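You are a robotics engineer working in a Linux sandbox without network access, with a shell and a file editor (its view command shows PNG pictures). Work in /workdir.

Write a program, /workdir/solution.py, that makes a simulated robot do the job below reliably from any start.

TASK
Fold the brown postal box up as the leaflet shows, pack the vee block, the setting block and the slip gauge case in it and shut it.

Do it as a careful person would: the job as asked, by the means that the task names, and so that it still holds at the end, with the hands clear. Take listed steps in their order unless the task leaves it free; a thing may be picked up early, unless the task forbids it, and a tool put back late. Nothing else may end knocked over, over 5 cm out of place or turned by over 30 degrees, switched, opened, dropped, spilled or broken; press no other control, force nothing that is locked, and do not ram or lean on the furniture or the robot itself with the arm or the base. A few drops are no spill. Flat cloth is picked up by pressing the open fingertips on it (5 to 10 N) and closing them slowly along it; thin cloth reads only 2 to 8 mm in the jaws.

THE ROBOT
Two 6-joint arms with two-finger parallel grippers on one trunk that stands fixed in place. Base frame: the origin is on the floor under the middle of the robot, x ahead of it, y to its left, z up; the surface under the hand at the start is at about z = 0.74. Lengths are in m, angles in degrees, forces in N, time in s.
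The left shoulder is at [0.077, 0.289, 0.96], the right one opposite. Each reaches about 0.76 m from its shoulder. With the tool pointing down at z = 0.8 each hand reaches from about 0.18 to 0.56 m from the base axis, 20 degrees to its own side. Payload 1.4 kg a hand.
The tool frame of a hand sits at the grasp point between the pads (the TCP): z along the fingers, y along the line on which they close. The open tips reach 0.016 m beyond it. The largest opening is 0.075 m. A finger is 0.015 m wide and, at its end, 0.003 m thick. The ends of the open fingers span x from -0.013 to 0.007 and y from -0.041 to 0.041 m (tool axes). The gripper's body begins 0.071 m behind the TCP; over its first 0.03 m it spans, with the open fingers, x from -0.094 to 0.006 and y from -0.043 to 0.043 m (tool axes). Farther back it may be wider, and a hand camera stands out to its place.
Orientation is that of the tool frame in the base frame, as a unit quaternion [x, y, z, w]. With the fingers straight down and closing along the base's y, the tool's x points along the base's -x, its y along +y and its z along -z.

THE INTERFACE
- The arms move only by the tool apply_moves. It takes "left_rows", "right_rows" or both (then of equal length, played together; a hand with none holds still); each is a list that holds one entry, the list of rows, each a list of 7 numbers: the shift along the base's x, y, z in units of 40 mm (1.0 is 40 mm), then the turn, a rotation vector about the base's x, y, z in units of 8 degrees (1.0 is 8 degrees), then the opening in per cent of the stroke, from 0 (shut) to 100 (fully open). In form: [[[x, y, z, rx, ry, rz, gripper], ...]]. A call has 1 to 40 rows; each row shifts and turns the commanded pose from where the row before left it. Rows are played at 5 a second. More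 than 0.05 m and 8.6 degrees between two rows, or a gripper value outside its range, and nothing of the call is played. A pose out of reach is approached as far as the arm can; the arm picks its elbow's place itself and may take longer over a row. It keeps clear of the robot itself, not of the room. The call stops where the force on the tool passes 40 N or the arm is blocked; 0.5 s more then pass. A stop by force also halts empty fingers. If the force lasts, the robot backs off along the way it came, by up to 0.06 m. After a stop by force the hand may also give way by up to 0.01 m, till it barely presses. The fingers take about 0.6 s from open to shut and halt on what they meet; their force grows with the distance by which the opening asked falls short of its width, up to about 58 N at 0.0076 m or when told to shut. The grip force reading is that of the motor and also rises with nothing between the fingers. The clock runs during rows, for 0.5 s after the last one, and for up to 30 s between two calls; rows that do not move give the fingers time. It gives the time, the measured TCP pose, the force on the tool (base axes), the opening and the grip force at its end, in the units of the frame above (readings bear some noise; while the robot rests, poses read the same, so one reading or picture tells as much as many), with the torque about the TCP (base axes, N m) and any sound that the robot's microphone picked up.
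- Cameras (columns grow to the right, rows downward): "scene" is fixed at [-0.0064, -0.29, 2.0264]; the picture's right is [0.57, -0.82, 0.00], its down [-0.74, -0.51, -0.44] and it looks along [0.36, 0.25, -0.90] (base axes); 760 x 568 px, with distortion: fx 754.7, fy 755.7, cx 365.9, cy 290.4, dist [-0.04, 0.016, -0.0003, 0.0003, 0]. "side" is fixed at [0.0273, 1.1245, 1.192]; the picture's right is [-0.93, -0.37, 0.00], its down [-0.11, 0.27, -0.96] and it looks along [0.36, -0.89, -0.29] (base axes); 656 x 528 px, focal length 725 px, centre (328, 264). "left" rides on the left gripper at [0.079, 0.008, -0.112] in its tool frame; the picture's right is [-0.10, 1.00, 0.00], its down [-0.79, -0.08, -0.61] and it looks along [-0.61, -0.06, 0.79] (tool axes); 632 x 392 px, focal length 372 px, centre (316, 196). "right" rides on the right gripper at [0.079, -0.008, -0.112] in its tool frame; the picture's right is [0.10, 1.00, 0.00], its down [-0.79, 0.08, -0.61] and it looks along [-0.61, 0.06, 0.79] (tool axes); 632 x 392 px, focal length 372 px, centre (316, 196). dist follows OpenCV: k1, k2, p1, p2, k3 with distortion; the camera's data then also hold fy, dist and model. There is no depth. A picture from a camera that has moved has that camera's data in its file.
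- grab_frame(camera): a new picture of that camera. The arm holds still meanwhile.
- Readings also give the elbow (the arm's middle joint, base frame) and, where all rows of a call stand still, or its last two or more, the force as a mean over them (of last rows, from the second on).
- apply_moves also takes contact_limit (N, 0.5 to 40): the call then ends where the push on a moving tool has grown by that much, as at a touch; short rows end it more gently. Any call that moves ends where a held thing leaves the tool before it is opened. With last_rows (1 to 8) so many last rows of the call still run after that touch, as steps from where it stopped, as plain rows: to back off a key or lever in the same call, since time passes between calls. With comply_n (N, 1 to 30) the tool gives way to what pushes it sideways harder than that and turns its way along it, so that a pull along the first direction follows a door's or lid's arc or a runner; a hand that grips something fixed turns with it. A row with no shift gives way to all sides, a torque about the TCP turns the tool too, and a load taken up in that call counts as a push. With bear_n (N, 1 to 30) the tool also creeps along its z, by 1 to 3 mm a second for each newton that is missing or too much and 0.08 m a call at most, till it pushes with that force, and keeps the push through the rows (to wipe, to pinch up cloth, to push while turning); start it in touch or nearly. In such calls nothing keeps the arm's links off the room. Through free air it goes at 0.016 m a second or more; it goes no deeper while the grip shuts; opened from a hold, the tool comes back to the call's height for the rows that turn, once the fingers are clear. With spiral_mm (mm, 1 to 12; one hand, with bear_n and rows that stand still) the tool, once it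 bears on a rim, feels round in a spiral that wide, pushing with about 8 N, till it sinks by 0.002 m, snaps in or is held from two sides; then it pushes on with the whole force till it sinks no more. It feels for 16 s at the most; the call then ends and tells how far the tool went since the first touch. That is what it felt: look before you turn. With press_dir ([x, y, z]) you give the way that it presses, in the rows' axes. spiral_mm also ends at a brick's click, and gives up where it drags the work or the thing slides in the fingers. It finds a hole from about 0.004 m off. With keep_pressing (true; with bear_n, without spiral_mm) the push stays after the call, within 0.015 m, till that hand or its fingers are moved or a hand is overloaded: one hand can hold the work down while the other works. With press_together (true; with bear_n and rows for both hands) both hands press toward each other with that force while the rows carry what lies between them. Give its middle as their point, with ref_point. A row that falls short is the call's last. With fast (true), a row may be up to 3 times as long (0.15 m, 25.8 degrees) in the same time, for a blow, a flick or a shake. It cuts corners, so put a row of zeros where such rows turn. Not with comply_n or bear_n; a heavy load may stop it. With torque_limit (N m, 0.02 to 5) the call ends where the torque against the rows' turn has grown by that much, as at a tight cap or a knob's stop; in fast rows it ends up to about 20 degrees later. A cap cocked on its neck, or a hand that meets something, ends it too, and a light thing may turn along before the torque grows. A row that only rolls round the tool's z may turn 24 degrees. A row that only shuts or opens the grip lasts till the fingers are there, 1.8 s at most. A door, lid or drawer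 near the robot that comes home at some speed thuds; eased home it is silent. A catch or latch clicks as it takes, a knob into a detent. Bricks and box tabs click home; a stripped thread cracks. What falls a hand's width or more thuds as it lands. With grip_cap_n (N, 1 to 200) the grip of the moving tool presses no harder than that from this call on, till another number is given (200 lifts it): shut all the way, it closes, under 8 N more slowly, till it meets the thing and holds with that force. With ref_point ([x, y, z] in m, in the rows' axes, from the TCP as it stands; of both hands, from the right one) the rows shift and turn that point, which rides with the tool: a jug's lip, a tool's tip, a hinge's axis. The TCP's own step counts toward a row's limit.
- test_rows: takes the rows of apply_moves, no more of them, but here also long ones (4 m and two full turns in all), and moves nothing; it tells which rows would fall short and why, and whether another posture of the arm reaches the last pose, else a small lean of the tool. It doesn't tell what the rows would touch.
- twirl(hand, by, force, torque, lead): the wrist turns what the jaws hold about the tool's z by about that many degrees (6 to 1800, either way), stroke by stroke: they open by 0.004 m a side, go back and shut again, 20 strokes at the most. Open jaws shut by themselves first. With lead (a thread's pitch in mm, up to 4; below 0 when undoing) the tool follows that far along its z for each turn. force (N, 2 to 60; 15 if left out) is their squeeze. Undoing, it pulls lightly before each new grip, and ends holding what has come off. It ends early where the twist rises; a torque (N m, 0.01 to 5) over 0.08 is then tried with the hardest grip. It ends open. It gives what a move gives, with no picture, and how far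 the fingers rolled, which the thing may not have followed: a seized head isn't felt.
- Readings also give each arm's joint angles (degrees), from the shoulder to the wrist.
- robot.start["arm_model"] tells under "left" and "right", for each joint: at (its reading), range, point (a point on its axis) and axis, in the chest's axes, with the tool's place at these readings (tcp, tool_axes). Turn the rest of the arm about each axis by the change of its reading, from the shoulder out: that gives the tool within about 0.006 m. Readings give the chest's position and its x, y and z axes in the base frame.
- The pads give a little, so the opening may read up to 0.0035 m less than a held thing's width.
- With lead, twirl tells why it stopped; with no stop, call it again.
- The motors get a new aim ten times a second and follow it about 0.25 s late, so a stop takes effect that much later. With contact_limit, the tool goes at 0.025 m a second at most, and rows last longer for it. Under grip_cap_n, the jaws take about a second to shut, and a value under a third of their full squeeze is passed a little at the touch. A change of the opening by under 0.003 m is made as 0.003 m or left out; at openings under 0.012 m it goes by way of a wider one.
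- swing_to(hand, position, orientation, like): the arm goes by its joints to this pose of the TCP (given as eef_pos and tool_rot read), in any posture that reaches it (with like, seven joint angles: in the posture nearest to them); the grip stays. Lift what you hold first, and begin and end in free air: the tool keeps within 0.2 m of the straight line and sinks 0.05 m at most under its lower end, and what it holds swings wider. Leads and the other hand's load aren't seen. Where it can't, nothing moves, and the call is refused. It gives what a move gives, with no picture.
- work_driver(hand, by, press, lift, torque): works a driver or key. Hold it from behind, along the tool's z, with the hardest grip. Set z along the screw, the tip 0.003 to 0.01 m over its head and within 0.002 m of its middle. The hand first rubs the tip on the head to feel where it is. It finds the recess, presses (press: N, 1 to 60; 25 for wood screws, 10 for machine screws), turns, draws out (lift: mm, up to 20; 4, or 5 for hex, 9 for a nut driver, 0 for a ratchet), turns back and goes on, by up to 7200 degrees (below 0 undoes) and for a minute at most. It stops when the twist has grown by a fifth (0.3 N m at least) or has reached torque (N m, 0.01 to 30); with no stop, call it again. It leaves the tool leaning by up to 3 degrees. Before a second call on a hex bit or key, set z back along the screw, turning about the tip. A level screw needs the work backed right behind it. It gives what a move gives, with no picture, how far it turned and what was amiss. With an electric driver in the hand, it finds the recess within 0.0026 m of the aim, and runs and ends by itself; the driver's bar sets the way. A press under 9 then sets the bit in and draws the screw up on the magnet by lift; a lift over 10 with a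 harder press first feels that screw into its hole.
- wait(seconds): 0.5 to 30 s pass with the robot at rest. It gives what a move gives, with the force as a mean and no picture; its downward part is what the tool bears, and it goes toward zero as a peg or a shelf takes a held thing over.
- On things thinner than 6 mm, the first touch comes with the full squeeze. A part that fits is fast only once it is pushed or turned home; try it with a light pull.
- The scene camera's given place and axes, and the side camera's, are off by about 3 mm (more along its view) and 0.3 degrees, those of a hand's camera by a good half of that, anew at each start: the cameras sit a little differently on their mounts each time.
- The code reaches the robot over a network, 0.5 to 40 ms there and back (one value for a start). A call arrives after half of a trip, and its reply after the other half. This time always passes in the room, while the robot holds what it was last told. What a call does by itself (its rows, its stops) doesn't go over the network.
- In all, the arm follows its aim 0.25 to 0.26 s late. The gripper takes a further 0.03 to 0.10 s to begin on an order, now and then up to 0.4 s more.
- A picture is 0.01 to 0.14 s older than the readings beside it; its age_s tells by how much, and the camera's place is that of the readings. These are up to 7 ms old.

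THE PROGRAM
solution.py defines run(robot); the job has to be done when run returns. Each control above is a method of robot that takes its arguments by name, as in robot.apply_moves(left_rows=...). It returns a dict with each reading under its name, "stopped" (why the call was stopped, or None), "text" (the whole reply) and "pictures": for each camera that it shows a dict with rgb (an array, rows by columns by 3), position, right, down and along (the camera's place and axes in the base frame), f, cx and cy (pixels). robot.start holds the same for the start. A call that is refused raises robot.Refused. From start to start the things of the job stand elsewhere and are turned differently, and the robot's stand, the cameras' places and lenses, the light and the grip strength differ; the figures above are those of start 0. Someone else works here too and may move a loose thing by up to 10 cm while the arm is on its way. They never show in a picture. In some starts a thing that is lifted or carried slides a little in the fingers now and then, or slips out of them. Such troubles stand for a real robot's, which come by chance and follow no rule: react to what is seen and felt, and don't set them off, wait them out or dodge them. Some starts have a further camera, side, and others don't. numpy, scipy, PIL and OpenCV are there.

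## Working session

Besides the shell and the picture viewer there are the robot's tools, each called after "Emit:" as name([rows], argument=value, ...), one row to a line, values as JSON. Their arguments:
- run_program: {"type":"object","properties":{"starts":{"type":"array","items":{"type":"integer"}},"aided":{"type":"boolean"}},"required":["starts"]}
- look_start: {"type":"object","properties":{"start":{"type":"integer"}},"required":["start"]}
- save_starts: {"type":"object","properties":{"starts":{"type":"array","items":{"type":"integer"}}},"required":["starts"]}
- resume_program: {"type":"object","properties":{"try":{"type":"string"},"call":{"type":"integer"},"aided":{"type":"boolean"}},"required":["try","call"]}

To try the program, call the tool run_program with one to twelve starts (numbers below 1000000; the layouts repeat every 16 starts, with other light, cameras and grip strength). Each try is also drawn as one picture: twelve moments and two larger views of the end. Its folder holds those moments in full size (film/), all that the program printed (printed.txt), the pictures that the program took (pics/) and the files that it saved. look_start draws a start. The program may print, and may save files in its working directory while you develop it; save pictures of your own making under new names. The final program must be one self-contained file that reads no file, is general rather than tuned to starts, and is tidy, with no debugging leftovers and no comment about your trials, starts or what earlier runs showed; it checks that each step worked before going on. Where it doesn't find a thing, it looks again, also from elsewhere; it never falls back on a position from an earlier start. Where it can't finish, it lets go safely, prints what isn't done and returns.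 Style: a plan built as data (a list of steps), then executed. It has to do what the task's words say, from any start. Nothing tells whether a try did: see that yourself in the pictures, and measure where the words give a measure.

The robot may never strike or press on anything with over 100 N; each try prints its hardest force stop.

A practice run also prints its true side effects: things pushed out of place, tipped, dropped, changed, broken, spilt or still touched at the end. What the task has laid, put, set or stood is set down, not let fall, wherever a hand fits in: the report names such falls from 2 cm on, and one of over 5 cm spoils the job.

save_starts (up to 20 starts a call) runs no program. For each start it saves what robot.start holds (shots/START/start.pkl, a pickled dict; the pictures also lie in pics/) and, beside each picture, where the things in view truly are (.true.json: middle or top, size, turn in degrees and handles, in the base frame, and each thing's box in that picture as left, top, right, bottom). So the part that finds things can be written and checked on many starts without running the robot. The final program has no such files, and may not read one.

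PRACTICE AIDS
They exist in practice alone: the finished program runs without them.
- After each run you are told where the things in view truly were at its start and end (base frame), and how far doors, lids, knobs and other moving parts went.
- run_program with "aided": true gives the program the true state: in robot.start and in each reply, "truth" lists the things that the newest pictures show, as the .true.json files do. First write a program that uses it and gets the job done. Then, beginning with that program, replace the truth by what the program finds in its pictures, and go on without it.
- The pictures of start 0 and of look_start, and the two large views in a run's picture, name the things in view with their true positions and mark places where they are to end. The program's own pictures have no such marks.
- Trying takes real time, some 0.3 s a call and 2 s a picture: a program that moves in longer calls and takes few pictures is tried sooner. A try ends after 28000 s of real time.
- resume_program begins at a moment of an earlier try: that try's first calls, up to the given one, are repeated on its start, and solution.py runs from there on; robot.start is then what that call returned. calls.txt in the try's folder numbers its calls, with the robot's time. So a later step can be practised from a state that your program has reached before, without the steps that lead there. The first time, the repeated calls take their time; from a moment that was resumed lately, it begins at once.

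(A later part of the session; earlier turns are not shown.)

```bash
cd /workdir; cat dev/core.py dev/model.py dev/vision.py
```

```text
import math
import re
from contextlib import suppress
from functools import lru_cache, partial
from itertools import product
from typing import Callable, NamedTuple

import cv2
import numpy as np
from scipy.sparse.csgraph import dijkstra
from scipy.spatial.distance import cdist
from scipy.spatial.transform import Rotation
from scipy.ndimage import map_coordinates

HANDS = ('left', 'right')
TABLE_Z = 0.74
CARD = 0.003
TIP = 0.016
STROKE = 0.075
UP = np.array([0.0, 0.0, 1.0])
DOWN = np.diag([-1.0, 1.0, -1.0])
rad, deg = np.radians, np.degrees


def spin(vector):
    angle = math.hypot(*vector) + 1e-12
    K = cross_matrix(vector) / angle
    return np.eye(3) + math.sin(angle) * K + (1 - math.cos(angle)) * K @ K


def unspin(R):
    return Rotation.from_matrix(R).as_rotvec()


def about(axis, degrees):
    return spin(np.array(axis, float) * rad(degrees))


def Rx(d): return about((1, 0, 0), d)
def Ry(d): return about((0, 1, 0), d)
def Rz(d): return about((0, 0, 1), d)


def unit(v):
    v = np.asarray(v, float)
    return v / np.maximum(np.linalg.norm(v, axis=-1, keepdims=True), 1e-12)


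def wrap(a):
    return (a + np.pi) % (2 * np.pi) - np.pi


def orthonormal(R):
    u, _, vt = np.linalg.svd(R)
    return u @ vt


def cross_matrix(a):
    return np.array([[0, -a[2], a[1]], [a[2], 0, -a[0]], [-a[1], a[0], 0]])


def other(hand):
    return HANDS[1 - HANDS.index(hand)]


def frame_at(x, y, yaw, height=0.0):
    return Rz(deg(yaw)), np.array([x, y, TABLE_Z + height])


def put(frame, points):
    return points @ frame[0].T + frame[1]


def relative(frame, to):
    return to[0].T @ frame[0], to[0].T @ (frame[1] - to[1])


def ramp(values, zero, one):
    return np.clip((values - zero) / (one - zero), 0, 1)


def climb(score, x, steps, halvings=3):
    """Climb to a top of the score, one coordinate at a time, in ever shorter steps."""
    x, best = np.array(x, float), score(x)
    for scale in 0.5 ** np.arange(halvings + 1):
        for _ in range(8):
            before = best
            for step in np.vstack([np.diag(steps), -np.diag(steps)]) * scale:
                while (value := score(x + step)) > best:
                    x, best = x + step, value
            if best == before:
                break
    return best, x


class Trouble(Exception):
    """A step did not work."""


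class Chain:
    """Kinematics of one arm."""

    def __init__(self, model, chest):
        self.used = [i for i, r in enumerate(model['range']) if r[1] > r[0]]
        self.q0 = rad(np.array(model['at'])[self.used])
        self.limits = rad(np.array(model['range'])[self.used])
        self.points = np.array(model['point'])[self.used] + chest
        self.axes = unit(np.array(model['axis'])[self.used])
        self.p0 = np.array(model['tcp']) + chest
        self.R0 = orthonormal(np.array(model['tool_axes']).T)
        self.K = np.array([cross_matrix(a) for a in self.axes])
        self.KK = self.K @ self.K
        a, b = self.axes[4], self.axes[5]
        s = np.linalg.lstsq(np.c_[a, -b], self.points[5] - self.points[4], rcond=None)[0]
        wrist = self.points[5] + s[1] * b
        self.wrist = self.R0.T @ (wrist - self.p0)
        self.foot = self.points[0] * [1, 1, 0]
        side = unit(self.axes[1] * [1, 1, 0])
        out = np.cross(side, UP)
        flat = lambda p: complex((p - self.foot) @ out, p[2])
        self.shoulder = flat(self.points[1])
        self.links = np.diff([flat(p) for p in (*self.points[1:4], wrist)])
        self.azimuth0 = np.arctan2(out[1], out[0])
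        self.bend0 = np.arcsin(self.R0[:, 2] @ side)
        along = unit(self.R0[:, 2] - side * (self.R0[:, 2] @ side))
        self.pitch0 = np.arctan2(along[2], along @ out)
        hinge = np.cross(along, side)
        self.roll0 = np.arctan2(hinge @ self.R0[:, 1], hinge @ self.R0[:, 0])
        self.signs = np.sign([self.axes[0, 2], -1, -self.axes[2] @ side, -self.axes[3] @ side,
                              self.axes[4] @ hinge, -self.axes[5] @ self.R0[:, 2]])

    def forward(self, q):
        """Tool place and axes, and each joint's point and axis, for rows of joint angles."""
        q = np.asarray(q, float)
        R = np.broadcast_to(np.eye(3), q.shape[:-1] + (3, 3))
        t = np.zeros(q.shape[:-1] + (3,))
        points, axes = [], []
        for i in range(6):
            points.append(R @ self.points[i] + t)
            axes.append(R @ self.axes[i])
            d = (q[..., i] - self.q0[i])[..., None, None]
            R = R @ (np.eye(3) + np.sin(d) * self.K[i] + (1 - np.cos(d)) * self.KK[i])
            t = points[-1] - R @ self.points[i]
        return R @ self.p0 + t, R @ self.R0, np.stack(points, -2), np.stack(axes, -2)

    def inverse(self, p, R):
        """Elbow-up joint angles for rows of poses, and how far each lies beyond the arm's length."""
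        wrist = p + R @ self.wrist
        azimuth = np.arctan2(wrist[..., 1] - self.foot[1], wrist[..., 0] - self.foot[0])
        out = np.stack([np.cos(azimuth), np.sin(azimuth), 0 * azimuth], -1)
        side = np.cross(UP, out)
        z = R[..., :, 2]
        lean = np.clip((z * side).sum(-1), -1, 1)
        along = unit(z - side * lean[..., None])
        pitch = wrap(np.arctan2(along[..., 2], (along * out).sum(-1)) - self.pitch0)
        hinge = np.cross(along, side)
        roll = np.arctan2((hinge * R[..., :, 1]).sum(-1), (hinge * R[..., :, 0]).sum(-1))
        span = (((wrist - self.foot) * out).sum(-1) + 1j * wrist[..., 2]
                - self.links[2] * np.exp(1j * pitch) - self.shoulder)
        a, b = np.abs(self.links[:2])
        d = np.clip(np.abs(span), abs(a - b) + 1e-4, a + b - 1e-6)
        upper = np.angle(span) + np.arccos((a * a + d * d - b * b) / (2 * a * d))
        fore = np.angle(span) - np.arccos((b * b + d * d - a * a) / (2 * b * d))
        upper, fore = wrap(upper - np.angle(self.links[0])), wrap(fore - np.angle(self.links[1]))
        change = np.stack([azimuth - self.azimuth0, upper, fore - upper, pitch - fore,
                           np.arcsin(lean) - self.bend0, roll - self.roll0], -1)
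        middle = self.limits.mean(1)
        return middle + wrap(self.q0 + self.signs * change - middle), np.abs(span) - d
from core import *


def mirrored(half):
    return half + [(-u, v) for u, v in half[::-1]]


def flipped(points):
    return [(-u, v) for u, v in points[::-1]]


# The blank in mm, as it lies flat: u runs across it, v towards the lid. name: (parent, crease, outline)
PANELS = {
    'base': (None, None, mirrored([(81.5, -71.5), (81.5, 71.5)])),
    'front': ('base', ((81.5, -71.5), (-81.5, -71.5)), mirrored([(81.5, -109.7), (81.5, -71.5)])),
    'top': ('front', ((79, -109.7), (-79, -109.7)), mirrored([(79, -116.4), (79, -109.7)])),
    'inner': ('top', ((79, -116.4), (-79, -116.4)),
              mirrored([(28, -152), (30, -155), (60, -155), (62, -152), (77, -152), (79, -116.4)])),
    'back': ('base', ((-81.5, 71.5), (81.5, 71.5)), mirrored([(81.5, 71.5), (81.5, 109.5)])),
    'lid': ('back', ((-77, 109.5), (77, 109.5)), mirrored([(77, 109.5), (77, 114), (77, 238), (77, 242.8)])),
    'flap': ('lid', ((-72, 242.8), (72, 242.8)), mirrored([(72, 242.8), (61, 273)])),
}
for _name, _parent, _crease, _outline in (
        ('side', 'base', [(81.5, 68.1), (81.5, -68.1)], [(81.5, -68.1), (119.7, -68.1), (119.7, 68.1), (81.5, 68.1)]),
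        ('front ear', 'side+', [(118, -68.1), (84.5, -68.1)],
         [(84.5, -68.1), (84.5, -117), (108, -117), (118, -97), (118, -68.1)]),
        ('back ear', 'side+', [(84.5, 68.1), (118, 68.1)],
         [(84.5, 68.1), (118, 68.1), (118, 96), (109, 115.3), (84.5, 115.3)]),
        ('wing', 'lid', [(77, 238), (77, 114)],
         [(77, 114), (85, 119), (95, 129), (102, 139), (107, 150), (107, 226), (77, 238)])):
    PANELS[_name + '+'] = (_parent, _crease, _outline)
    PANELS[_name + '-'] = (_parent.replace('+', '-'), flipped(_crease), flipped(_outline))
SLOTS = [[(27, -62.8), (63, -62.8), (63, -66.8), (27, -66.8)], [(-63, -62.8), (-27, -62.8), (-27, -66.8), (-63, -66.8)]]
CREASES = [name for name in PANELS if name != 'base']
NAMES = list(PANELS)


class Item(NamedTuple):
    """A thing to pack: its size (mm), weight (N), colour, how light it is, and its place in the box (mm)."""
    size: tuple
    weight: float
    colour: str
    shade: int
    slot: tuple

    def bounds(self):
        return np.array(self.size) * [[-0.0005, -0.0005, 0], [0.0005, 0.0005, 0.001]]

    def corners(self):
        return np.array(list(product(*self.bounds().T)))

    def period(self):
        """The turn after which it looks much the same."""
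        return np.pi if self.size[0] > 1.2 * self.size[1] else np.pi / 2


ITEMS = {'vee block': Item((45, 40, 25), 2.5, 'steel', -1, (38, -20)),
         'setting block': Item((60, 40, 20), 3.0, 'steel', 1, (-31, -20)),
         'slip gauge case': Item((72, 44, 22), 1.5, 'wood', 0, (0, 37))}
LEAFLET = np.array([[-0.21, 0, -0.02], [0.21, 0.3, 0]])
LEAFLET_LEAN = 60


def on_blank(points):
    points = np.array(points, float) / 1000
    return np.concatenate([points, np.full(points.shape[:-1] + (1,), CARD / 2)], -1)


HINGES = {name: (on_blank(PANELS[name][1]).mean(0), unit(np.diff(on_blank(PANELS[name][1]), axis=0)[0]))
          for name in CREASES}


@lru_cache(4096)
def bend(name, angle):
    middle, way = HINGES[name]
    turn = about(way, angle)
    return turn, middle - turn @ middle


def panel_frame(name, angles):
    """A panel's turn and shift from the flat blank, in the box's frame."""
    if name == 'base':
        return np.eye(3), np.zeros(3)
    (R, t), (turn, shift) = panel_frame(PANELS[name][0], angles), bend(name, angles.get(name, 0.0))
    return R @ turn, R @ shift + t


def fold(angles):
    return {name: panel_frame(name, angles) for name in NAMES}


def carries(crease, name):
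    while name is not None and name != crease:
        name = PANELS[name][0]
    return name is not None


def edge_samples(step=0.004):
    """Points along all edges: place, direction, panel, and the crease they lie on (0 for a cut edge)."""
    rows = []
    for i, name in enumerate(NAMES):
        loops = [PANELS[name][2]] + (SLOTS if name == 'base' else [])
        for loop in map(on_blank, loops):
            for a, b in zip(loop, np.roll(loop, -1, 0)):
                length = np.linalg.norm(b - a)
                if length < 0.0038:
                    continue
                n = max(1, round(length / step))
                for p in a + (b - a) * ((np.arange(n) + 0.5) / n)[:, None]:
                    on = 0
                    for k, other in enumerate(NAMES[1:], 1):
                        if name in (other, PANELS[other][0]):
                            c, d = on_blank(PANELS[other][1])
                            s = np.clip((p - c) @ (d - c) / ((d - c) @ (d - c)), 0, 1)
                            if np.linalg.norm(c + s * (d - c) - p) < 0.0006:
                                on = k
                    if on in (0, i):
                        rows.append((p, (b - a) / length, i, on))
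    return [np.array(column) for column in zip(*rows)]


EDGE_POINT, EDGE_WAY, EDGE_PANEL, EDGE_CREASE = edge_samples()
CARRIES = np.array([[carries(crease, name) for crease in CREASES] for name in NAMES])
HULLS = [cv2.convexHull(on_blank(PANELS[name][2])[:, :2].astype(np.float32))[:, 0].astype(float) for name in NAMES]
SLABS = [np.array([(u, v, z) for u, v in hull for z in (0, CARD)]) for hull in HULLS]


def slabs(pose, angles):
    """The corners of every panel, in the base frame."""
    frame, placed = frame_at(*pose), fold(angles)
    return [put(frame, put(placed[name], slab)) for name, slab in zip(NAMES, SLABS)]


def inside(hull, points):
    """How far points lie inside a convex outline (below zero outside)."""
    ways = unit(np.roll(hull, -1, 0) - hull)
    d = points[..., None, :] - hull
    return (ways[:, 0] * d[..., 1] - ways[:, 1] * d[..., 0]).min(-1)


def first_panel(placed, eye, rays):
    """For rays from the eye (box frame): how many ray lengths away the first panel is, and which it is."""
    nearest, which = np.full(len(rays), np.inf), np.full(len(rays), -1)
    for i, name in enumerate(NAMES):
        R, t = placed[name]
        origin, d = R.T @ (eye - t), rays @ R
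        with np.errstate(divide='ignore', invalid='ignore'):
            s = (CARD / 2 + np.sign(origin[2] - CARD / 2) * CARD / 2 - origin[2]) / d[:, 2]
            hit = (s > 0) & (s < nearest) & (inside(HULLS[i], origin[:2] + s[:, None] * d[:, :2]) > 0)
        nearest[hit], which[hit] = s[hit], i
    return nearest, which
from model import *


class View:
    """One picture with its lens, its colours measured against the table's green, and where it was taken from."""

    def __init__(self, name, picture, q=None, cast=None):
        self.name, self.q = name, q
        self.rgb = picture['rgb']
        self.R = orthonormal(np.array([picture['right'], picture['down'], picture['along']]).T)
        self.t = np.array(picture['position'], float)
        self.given = (self.R, self.t)
        self.f = np.array([picture['f'], picture.get('fy', picture['f'])])
        self.c = np.array([picture['cx'], picture['cy']])
        self.dist = np.array(picture['dist'], float) if picture.get('dist') is not None else np.zeros(5)
        self.size = np.array(self.rgb.shape[1::-1])
        sharp = cv2.GaussianBlur(self.rgb.astype(np.float32), (0, 0), 0.7) + 4
        soft = cv2.GaussianBlur(self.rgb.astype(np.float32), (0, 0), 1.1) + 4
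        self.red = np.log(sharp[..., 0])
        self.light = np.log(sharp.mean(-1))
        warm, yellow = np.log(soft[..., 0] / soft[..., 1]), np.log(soft[..., 1] / soft[..., 2])
        self.cast = self.table_colour(warm, yellow, soft[..., 1] > 35, cast)
        self.warm, self.yellow = warm - self.cast[0], yellow - self.cast[1]
        self.card = ramp(self.warm, 0.22, 0.3) * ramp(self.warm, 0.58, 0.52) * ramp(self.yellow, -0.02, 0.04)
        self.table = ramp(self.warm, 0.13, 0.07) * ramp(self.yellow, -0.14, -0.09)
        self.colours = {'steel': ramp(self.warm, 0.08, 0.12) * ramp(self.warm, 0.31, 0.27),
                        'wood': ramp(self.warm, 0.41, 0.46)}
        self.clear = np.ones(self.warm.shape, np.float32)

    @staticmethod
    def table_colour(warm, yellow, lit, earlier):
        green = lit & (yellow - 1.6 * warm > 0.3) & (warm < 0.02)
        if earlier is not None and green.sum() < 3000:
            return earlier
        if green.sum() < 200:
            return np.array([-0.15, 0.2])
        return np.array([np.median(warm[green]), np.median(yellow[green])])

    def project(self, points):
        d = (np.asarray(points) - self.t) @ self.R
        depth = np.maximum(d[..., 2], 1e-3)
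        x, y = d[..., 0] / depth, d[..., 1] / depth
        k1, k2, p1, p2, k3 = self.dist
        r2 = np.minimum(x * x + y * y, 1.5)
        k = 1 + r2 * (k1 + r2 * (k2 + r2 * k3))
        return np.stack([x * k + 2 * p1 * x * y + p2 * (r2 + 2 * x * x),
                         y * k + p1 * (r2 + 2 * y * y) + 2 * p2 * x * y], -1) * self.f + self.c

    def rays(self, pixels):
        lens = np.array([[self.f[0], 0, self.c[0]], [0, self.f[1], self.c[1]], [0, 0, 1]])
        xy = cv2.undistortPoints(np.array(pixels, float).reshape(-1, 1, 2), lens, self.dist)[:, 0]
        return np.c_[xy, np.ones(len(xy))] @ self.R.T

    def on_table(self, pixels, height=0.0):
        rays = self.rays(pixels)
        return (self.t + rays * (TABLE_Z + height - self.t[2]) / np.minimum(rays[:, 2:], -0.01))[:, :2]

    def outline(self, corners):
        """The outline of a convex solid, in sixteenths of a pixel."""
        return cv2.convexHull(np.int32(np.clip(self.project(corners), -2000, 2000) * 16))

    def hide(self, corners):
        """Take what lies behind a convex solid as unseen."""
        ahead = corners[(corners - self.t) @ self.R[:, 2] > 0.04]
        if len(ahead):
            cv2.fillConvexPoly(self.clear, self.outline(ahead), 0, shift=4)

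    def total(self, layer, solids):
        """The sum of a layer over the pixels that these convex solids cover."""
        cover = np.zeros(layer.shape, np.uint8)
        for corners in solids:
            cv2.fillConvexPoly(cover, self.outline(corners), 1, shift=4)
        x, y, w, h = cv2.boundingRect(cover)
        return float((layer[y:y + h, x:x + w] * cover[y:y + h, x:x + w]).sum())

    def holds(self, pixels, margin=2):
        return ((pixels >= margin) & (pixels <= self.size - 1 - margin)).all(-1)

    @staticmethod
    def sample(image, pixels):
        return map_coordinates(image, [pixels[..., 1], pixels[..., 0]], order=1, mode='nearest')


# The outline of a finger as its camera sees it, in mm: tool x, distance out from its pad, tool z.
FINGER = np.array([[5.5, 22.6, -48.5], [5.5, 19.7, -41.5], [5.5, 16, -32.5], [5.5, 11.7, -22.5], [5.5, 6.9, -9.5],
                   [5.5, 5.1, 1.5], [5.5, 2.7, 14.5], [5.5, 0, 14.5], [-5.3, 0, 14.5], [-10.7, 0, 8.5],
                   [-17.8, 0, 0.5], [-25.5, 0, -11.5], [-33.6, 0, -23.5]]) / 1000

SLACK = rad([0.1, 0.1, 0.12, 0.25, 0.25, 0.4])


class World:
    """What is known of the arms' errors, the cameras' errors and the box, with its uncertainty."""

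    def __init__(self, chains):
        self.chains = chains
        spreads = {'box': [1.0, 1.0, 3.0], 'creases': rad([0.3] * len(CREASES)), 'play': np.ones(6)}
        for name in ('scene', 'side'):
            spreads[name] = [0.004, 0.004, 0.008, *rad([0.35] * 3)]
        for hand in HANDS:
            spreads[hand] = [0.0012, 0.0012, 0.002, *rad([0.15] * 3)]
            spreads[hand + ' joints'] = rad([1.0, 0.8, 1.2, 2.5, 2.0, 2.5])
            spreads[hand + ' slack'] = SLACK
            spreads[hand + ' foot'] = [0.011, 0.011, 0.003, 0.01, 0.01, 0.001]
        ends = np.cumsum([len(s) for s in spreads.values()])
        self.at = {name: slice(end - len(s), end) for (name, s), end in zip(spreads.items(), ends)}
        self.x = np.zeros(ends[-1])
        self.P = np.diag(np.concatenate(list(spreads.values())) ** 2)

    def reset(self, index, value, spread):
        self.x[index] = value
        self.P[index, :] = 0
        self.P[:, index] = 0
        self.P[index, index] = np.diag(np.square(spread)) if isinstance(index, slice) else spread ** 2

    def loosen(self, shift, turn):
        i = self.at['box']
        self.P[i, i] += np.diag([shift, shift, rad(turn)]) ** 2

    def expect(self, **creases):
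        for name, (angle, spread) in creases.items():
            self.reset(self.at['creases'].start + CREASES.index(name), rad(angle), rad(spread))

    def angles(self):
        return dict(zip(CREASES, deg(self.x[self.at['creases']])))

    def box(self, x=None):
        u, v, yaw = (self.x if x is None else x)[self.at['box']]
        return Rz(deg(yaw)), np.array([u, v, TABLE_Z])

    def joint_error(self, hand):
        return self.x[self.at[hand + ' joints']] + self.x[self.at[hand + ' slack']]

    def foot(self, hand):
        """The turn and shift by which a whole arm stands off its place."""
        error, shoulder = self.x[self.at[hand + ' foot']], self.chains[hand].points[1]
        return spin(error[3:]), shoulder + error[:3] - spin(error[3:]) @ shoulder

    def arm(self, hand, q):
        """Where the tool and the joints truly are at these readings."""
        p, R, points, axes = self.chains[hand].forward(q + self.joint_error(hand))
        turn, shift = self.foot(hand)
        return p @ turn.T + shift, turn @ R, points @ turn.T + shift, axes @ turn.T

    def aim(self, view):
        """Put the view's camera where it truly is; return how its shift and turn against the box follow the state."""
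        R, t = view.given
        J = np.zeros((6, len(self.x)))
        mount = self.x[self.at[view.name]] + self.x[self.at['play']]
        if view.name in HANDS:
            p0, R0 = self.chains[view.name].forward(view.q)[:2]
            p1, R1, points, axes = self.arm(view.name, view.q)
            R, t = R1 @ R0.T @ R, p1 + R1 @ R0.T @ (t - p0)
            J[:, self.at[view.name + ' joints']] = np.vstack([np.cross(axes, t - points).T, axes.T])
            J[:, self.at[view.name + ' slack']] = J[:, self.at[view.name + ' joints']]
            J[:, self.at[view.name + ' foot']] = np.block([[np.eye(3), -cross_matrix(t - points[1])], [0 * R, np.eye(3)]])
        J[:, self.at[view.name]] = J[:, self.at['play']] = np.kron(np.eye(2), R)
        view.R, view.t = R @ spin(mount[3:]), t + R @ mount[:3]
        i = self.at['box'].start
        J[0, i] = J[1, i + 1] = J[5, i + 2] = -1
        J[:3, i + 2] = -np.cross(UP, view.t - self.box()[1])
        return J

    def fit_mount(self, view):
        """Learn from the outline of the open fingers how a hand's camera sits."""
        p, R = self.chains[view.name].forward(view.q)[:2]
        parts = (np.arange(3)[:, None, None] + 0.5) / 3
        outlines = [((FINGER + [0, STROKE / 2, 0]) * [1, s, 1]) @ R.T + p for s in (-1, 1)]
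        points = np.concatenate([(o[:-1] + np.diff(o, axis=0) * parts).reshape(-1, 3) for o in outlines])
        ways = np.concatenate([np.tile(unit(np.diff(o, axis=0)), (3, 1)) for o in outlines])

        def seen(mount, points):
            view.R, view.t = view.given[0] @ spin(mount[3:]), view.given[1] + view.given[0] @ mount[:3]
            return view.project(points)

        at = self.at[view.name]
        mount, prior = np.zeros(6), np.linalg.inv(self.P[at, at])
        layers = np.exp(view.light) / np.exp(view.light).mean(), 2 * view.warm
        for reach in (14, 10, 7, 5, 4, 3, 3):
            pixels = seen(mount, points)
            normal = unit(seen(mount, points + 0.001 * ways) - pixels)[:, ::-1] * [1, -1]
            H = np.stack([((seen(mount + 1e-5 * e, points) - pixels) * normal).sum(1) / 1e-5 for e in np.eye(6)], 1)
            s = np.arange(-reach - 1, reach + 1.1, 0.5)
            line = np.stack([view.sample(layer, pixels[:, None] + s[:, None] * normal[:, None]) for layer in layers], -1)
            offset, strength = peaks(np.linalg.norm(line[:, 4:] - line[:, :-4], axis=-1)
                                     * (1 - 0.3 * (s[2:-2] / reach) ** 2), s[2:-2])
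            step, information = robust_step(H[strength > 0.08], offset[strength > 0.08], 0.3 * reach, prior, -mount)
            mount = mount + step
        self.x[at], self.P[at, at] = mount, np.linalg.inv(information)

    def edges(self, view):
        """The box's edges that the view should show."""
        Rb, tb = self.box()
        angles = self.angles()
        placed = fold(angles)
        R = np.array([placed[n][0] for n in NAMES])[EDGE_PANEL]
        t = np.array([placed[n][1] for n in NAMES])[EDGE_PANEL]
        p = np.einsum('nij,nj->ni', R, EDGE_POINT) + t
        way = np.einsum('nij,nj->ni', R, EDGE_WAY)
        face = R[:, :, 2]
        out = np.cross(way, face)
        eye = Rb.T @ (view.t - tb)
        across = unit(np.cross(way, p - eye))
        across *= np.sign((across * out).sum(1))[:, None]
        p = p + face * np.sign((face * across).sum(1))[:, None] * CARD / 2
        bent = np.array([1e3] + [abs(angles[n]) for n in CREASES])[EDGE_CREASE] > 30
        reach = np.linalg.norm(p - eye, axis=1)
        pixel = (reach / view.f[0])[:, None]
        front, _ = first_panel(placed, eye, p - eye - across * pixel)
        _, behind = first_panel(placed, eye, p - eye + across * pixel * 3)
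        points = p @ Rb.T + tb
        pixels = view.project(points)
        keep = bent & ((1 - front) * reach < 0.006) & view.holds(pixels, 3) & ((points - view.t) @ view.R[:, 2] > 0.03)
        keep &= np.abs((unit(p - eye) * way).sum(1)) < 0.95
        tangent = unit(view.project(points + 0.001 * way @ Rb.T) - pixels)
        normal = np.c_[tangent[:, 1], -tangent[:, 0]]
        normal *= np.sign(((view.project(points + 0.001 * across @ Rb.T) - pixels) * normal).sum(1))[:, None]
        hinges = []
        for name in CREASES:
            R, t = placed[name]
            hinges.append((on_blank(PANELS[name][1]) @ R.T + t) @ Rb.T + tb)
        hinges = np.array(hinges)
        swing = np.cross(unit(hinges[:, 1] - hinges[:, 0]), points[keep, None] - hinges[:, 0])
        swing *= CARRIES[EDGE_PANEL[keep]][..., None]
        return points[keep], pixels[keep], normal[keep], swing, behind[keep] < 0, np.flatnonzero(keep)

    def slopes(self, view, points, normal, swing=None):
        """How points move along picture normals with the state."""
        J = self.aim(view)
        pixels = view.project(points)
        by_point = np.stack([((view.project(points + 1e-4 * e) - pixels) * normal).sum(1) / 1e-4 for e in np.eye(3)], 1)
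        H = -np.c_[by_point, np.cross(points - view.t, by_point)] @ J
        if swing is not None:
            H[:, self.at['creases']] = np.einsum('nki,ni->nk', swing, by_point)
        return H

    def fit(self, view):
        """Pull the model's edges onto the picture's and learn from it. Returns how many edges agreed, of how many."""
        self.reset(self.at['play'], 0, [0.0006] * 3 + [0.003] * 3)
        x0, prior = self.x.copy(), np.linalg.inv(self.P)
        P, agreed, seen = self.P, 0, 0
        for shrink in (1, 1, 0.8, 0.6, 0.45, 0.3, 0.2, 0.12, 0.06, 0, 0, 0):
            self.aim(view)
            points, pixels, normal, swing, free, index = self.edges(view)
            if free.sum() < 8:
                break
            H = self.slopes(view, points, normal, swing)
            reach = np.clip(2.5 * shrink * np.sqrt(np.einsum('ni,ij,nj->n', H, self.P, H)), 3, 60)
            offset, found = outline_offsets(view, pixels, normal, reach)
            found &= free
            seen = free.sum()
            H, offset, reach = H[found], offset[found], reach[found]
            step = np.zeros(len(x0))
            for _ in range(4):
                miss = offset - H @ step
                weight = 1 / (1 + (miss / (0.4 * reach)) ** 2) ** 2 / (0.35 * reach) ** 2
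                information = prior + H.T @ (H * weight[:, None])
                step = np.linalg.solve(information, H.T @ (weight * offset) + prior @ (x0 - self.x))
            self.x += step
            P, agreed = np.linalg.inv(information), (np.abs(offset - H @ step) < 1.2).sum()
        self.P = (P + P.T) / 2
        self.aim(view)
        return agreed, seen


def outline_offsets(view, pixels, normal, reach):
    """Along each normal, where card gives way to table."""
    far = int(np.ceil(reach.max())) + 4
    s = np.arange(-far, far + 0.1, 0.5)
    line = pixels[:, None] + s[:, None] * normal[:, None]
    card, table, red = (view.sample(image, line) for image in (view.card, view.table, view.red))
    s, middle = s[8:-8], slice(8, -8)
    shifted = lambda a, k: a[:, 8 + k:a.shape[1] - 8 + k]
    score = (np.maximum(shifted(card, -5), shifted(card, -8)) * np.maximum(shifted(table, 4), shifted(table, 8))
             * (shifted(np.exp(red), -2) - shifted(np.exp(red), 2)) / shifted(np.exp(red), -4))
    score = score * (np.abs(s) <= reach[:, None]) * view.holds(line[:, middle]) * (1 - 0.4 * (s / reach[:, None]) ** 2)
    k = np.clip(score.argmax(1), 1, len(s) - 2)
    a, b, c = (score[np.arange(len(k)), k + d] for d in (-1, 0, 1))
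    return s[k] + 0.5 * np.clip(0.5 * (a - c) / np.minimum(a - 2 * b + c, -1e-6), -1, 1), b > 0.08


def peaks(score, s):
    """Where along s each row of scores is highest, and how high."""
    k = np.clip(score.argmax(1), 1, len(s) - 2)
    a, b, c = (score[np.arange(len(k)), k + d] for d in (-1, 0, 1))
    return s[k] + (s[1] - s[0]) * np.clip(0.5 * (a - c) / np.minimum(a - 2 * b + c, -1e-6), -1, 1), b


def robust_step(H, offset, scale, prior, pull):
    """The change of state that explains most of the offsets, and the information that it rests on."""
    step = np.zeros(len(pull))
    for _ in range(5):
        weight = 1 / (1 + ((offset - H @ step) / scale) ** 2) ** 2 / scale ** 2
        information = prior + H.T @ (H * weight[:, None])
        step = np.linalg.solve(information, H.T @ (weight * offset) + prior @ pull)
    return step, information
```

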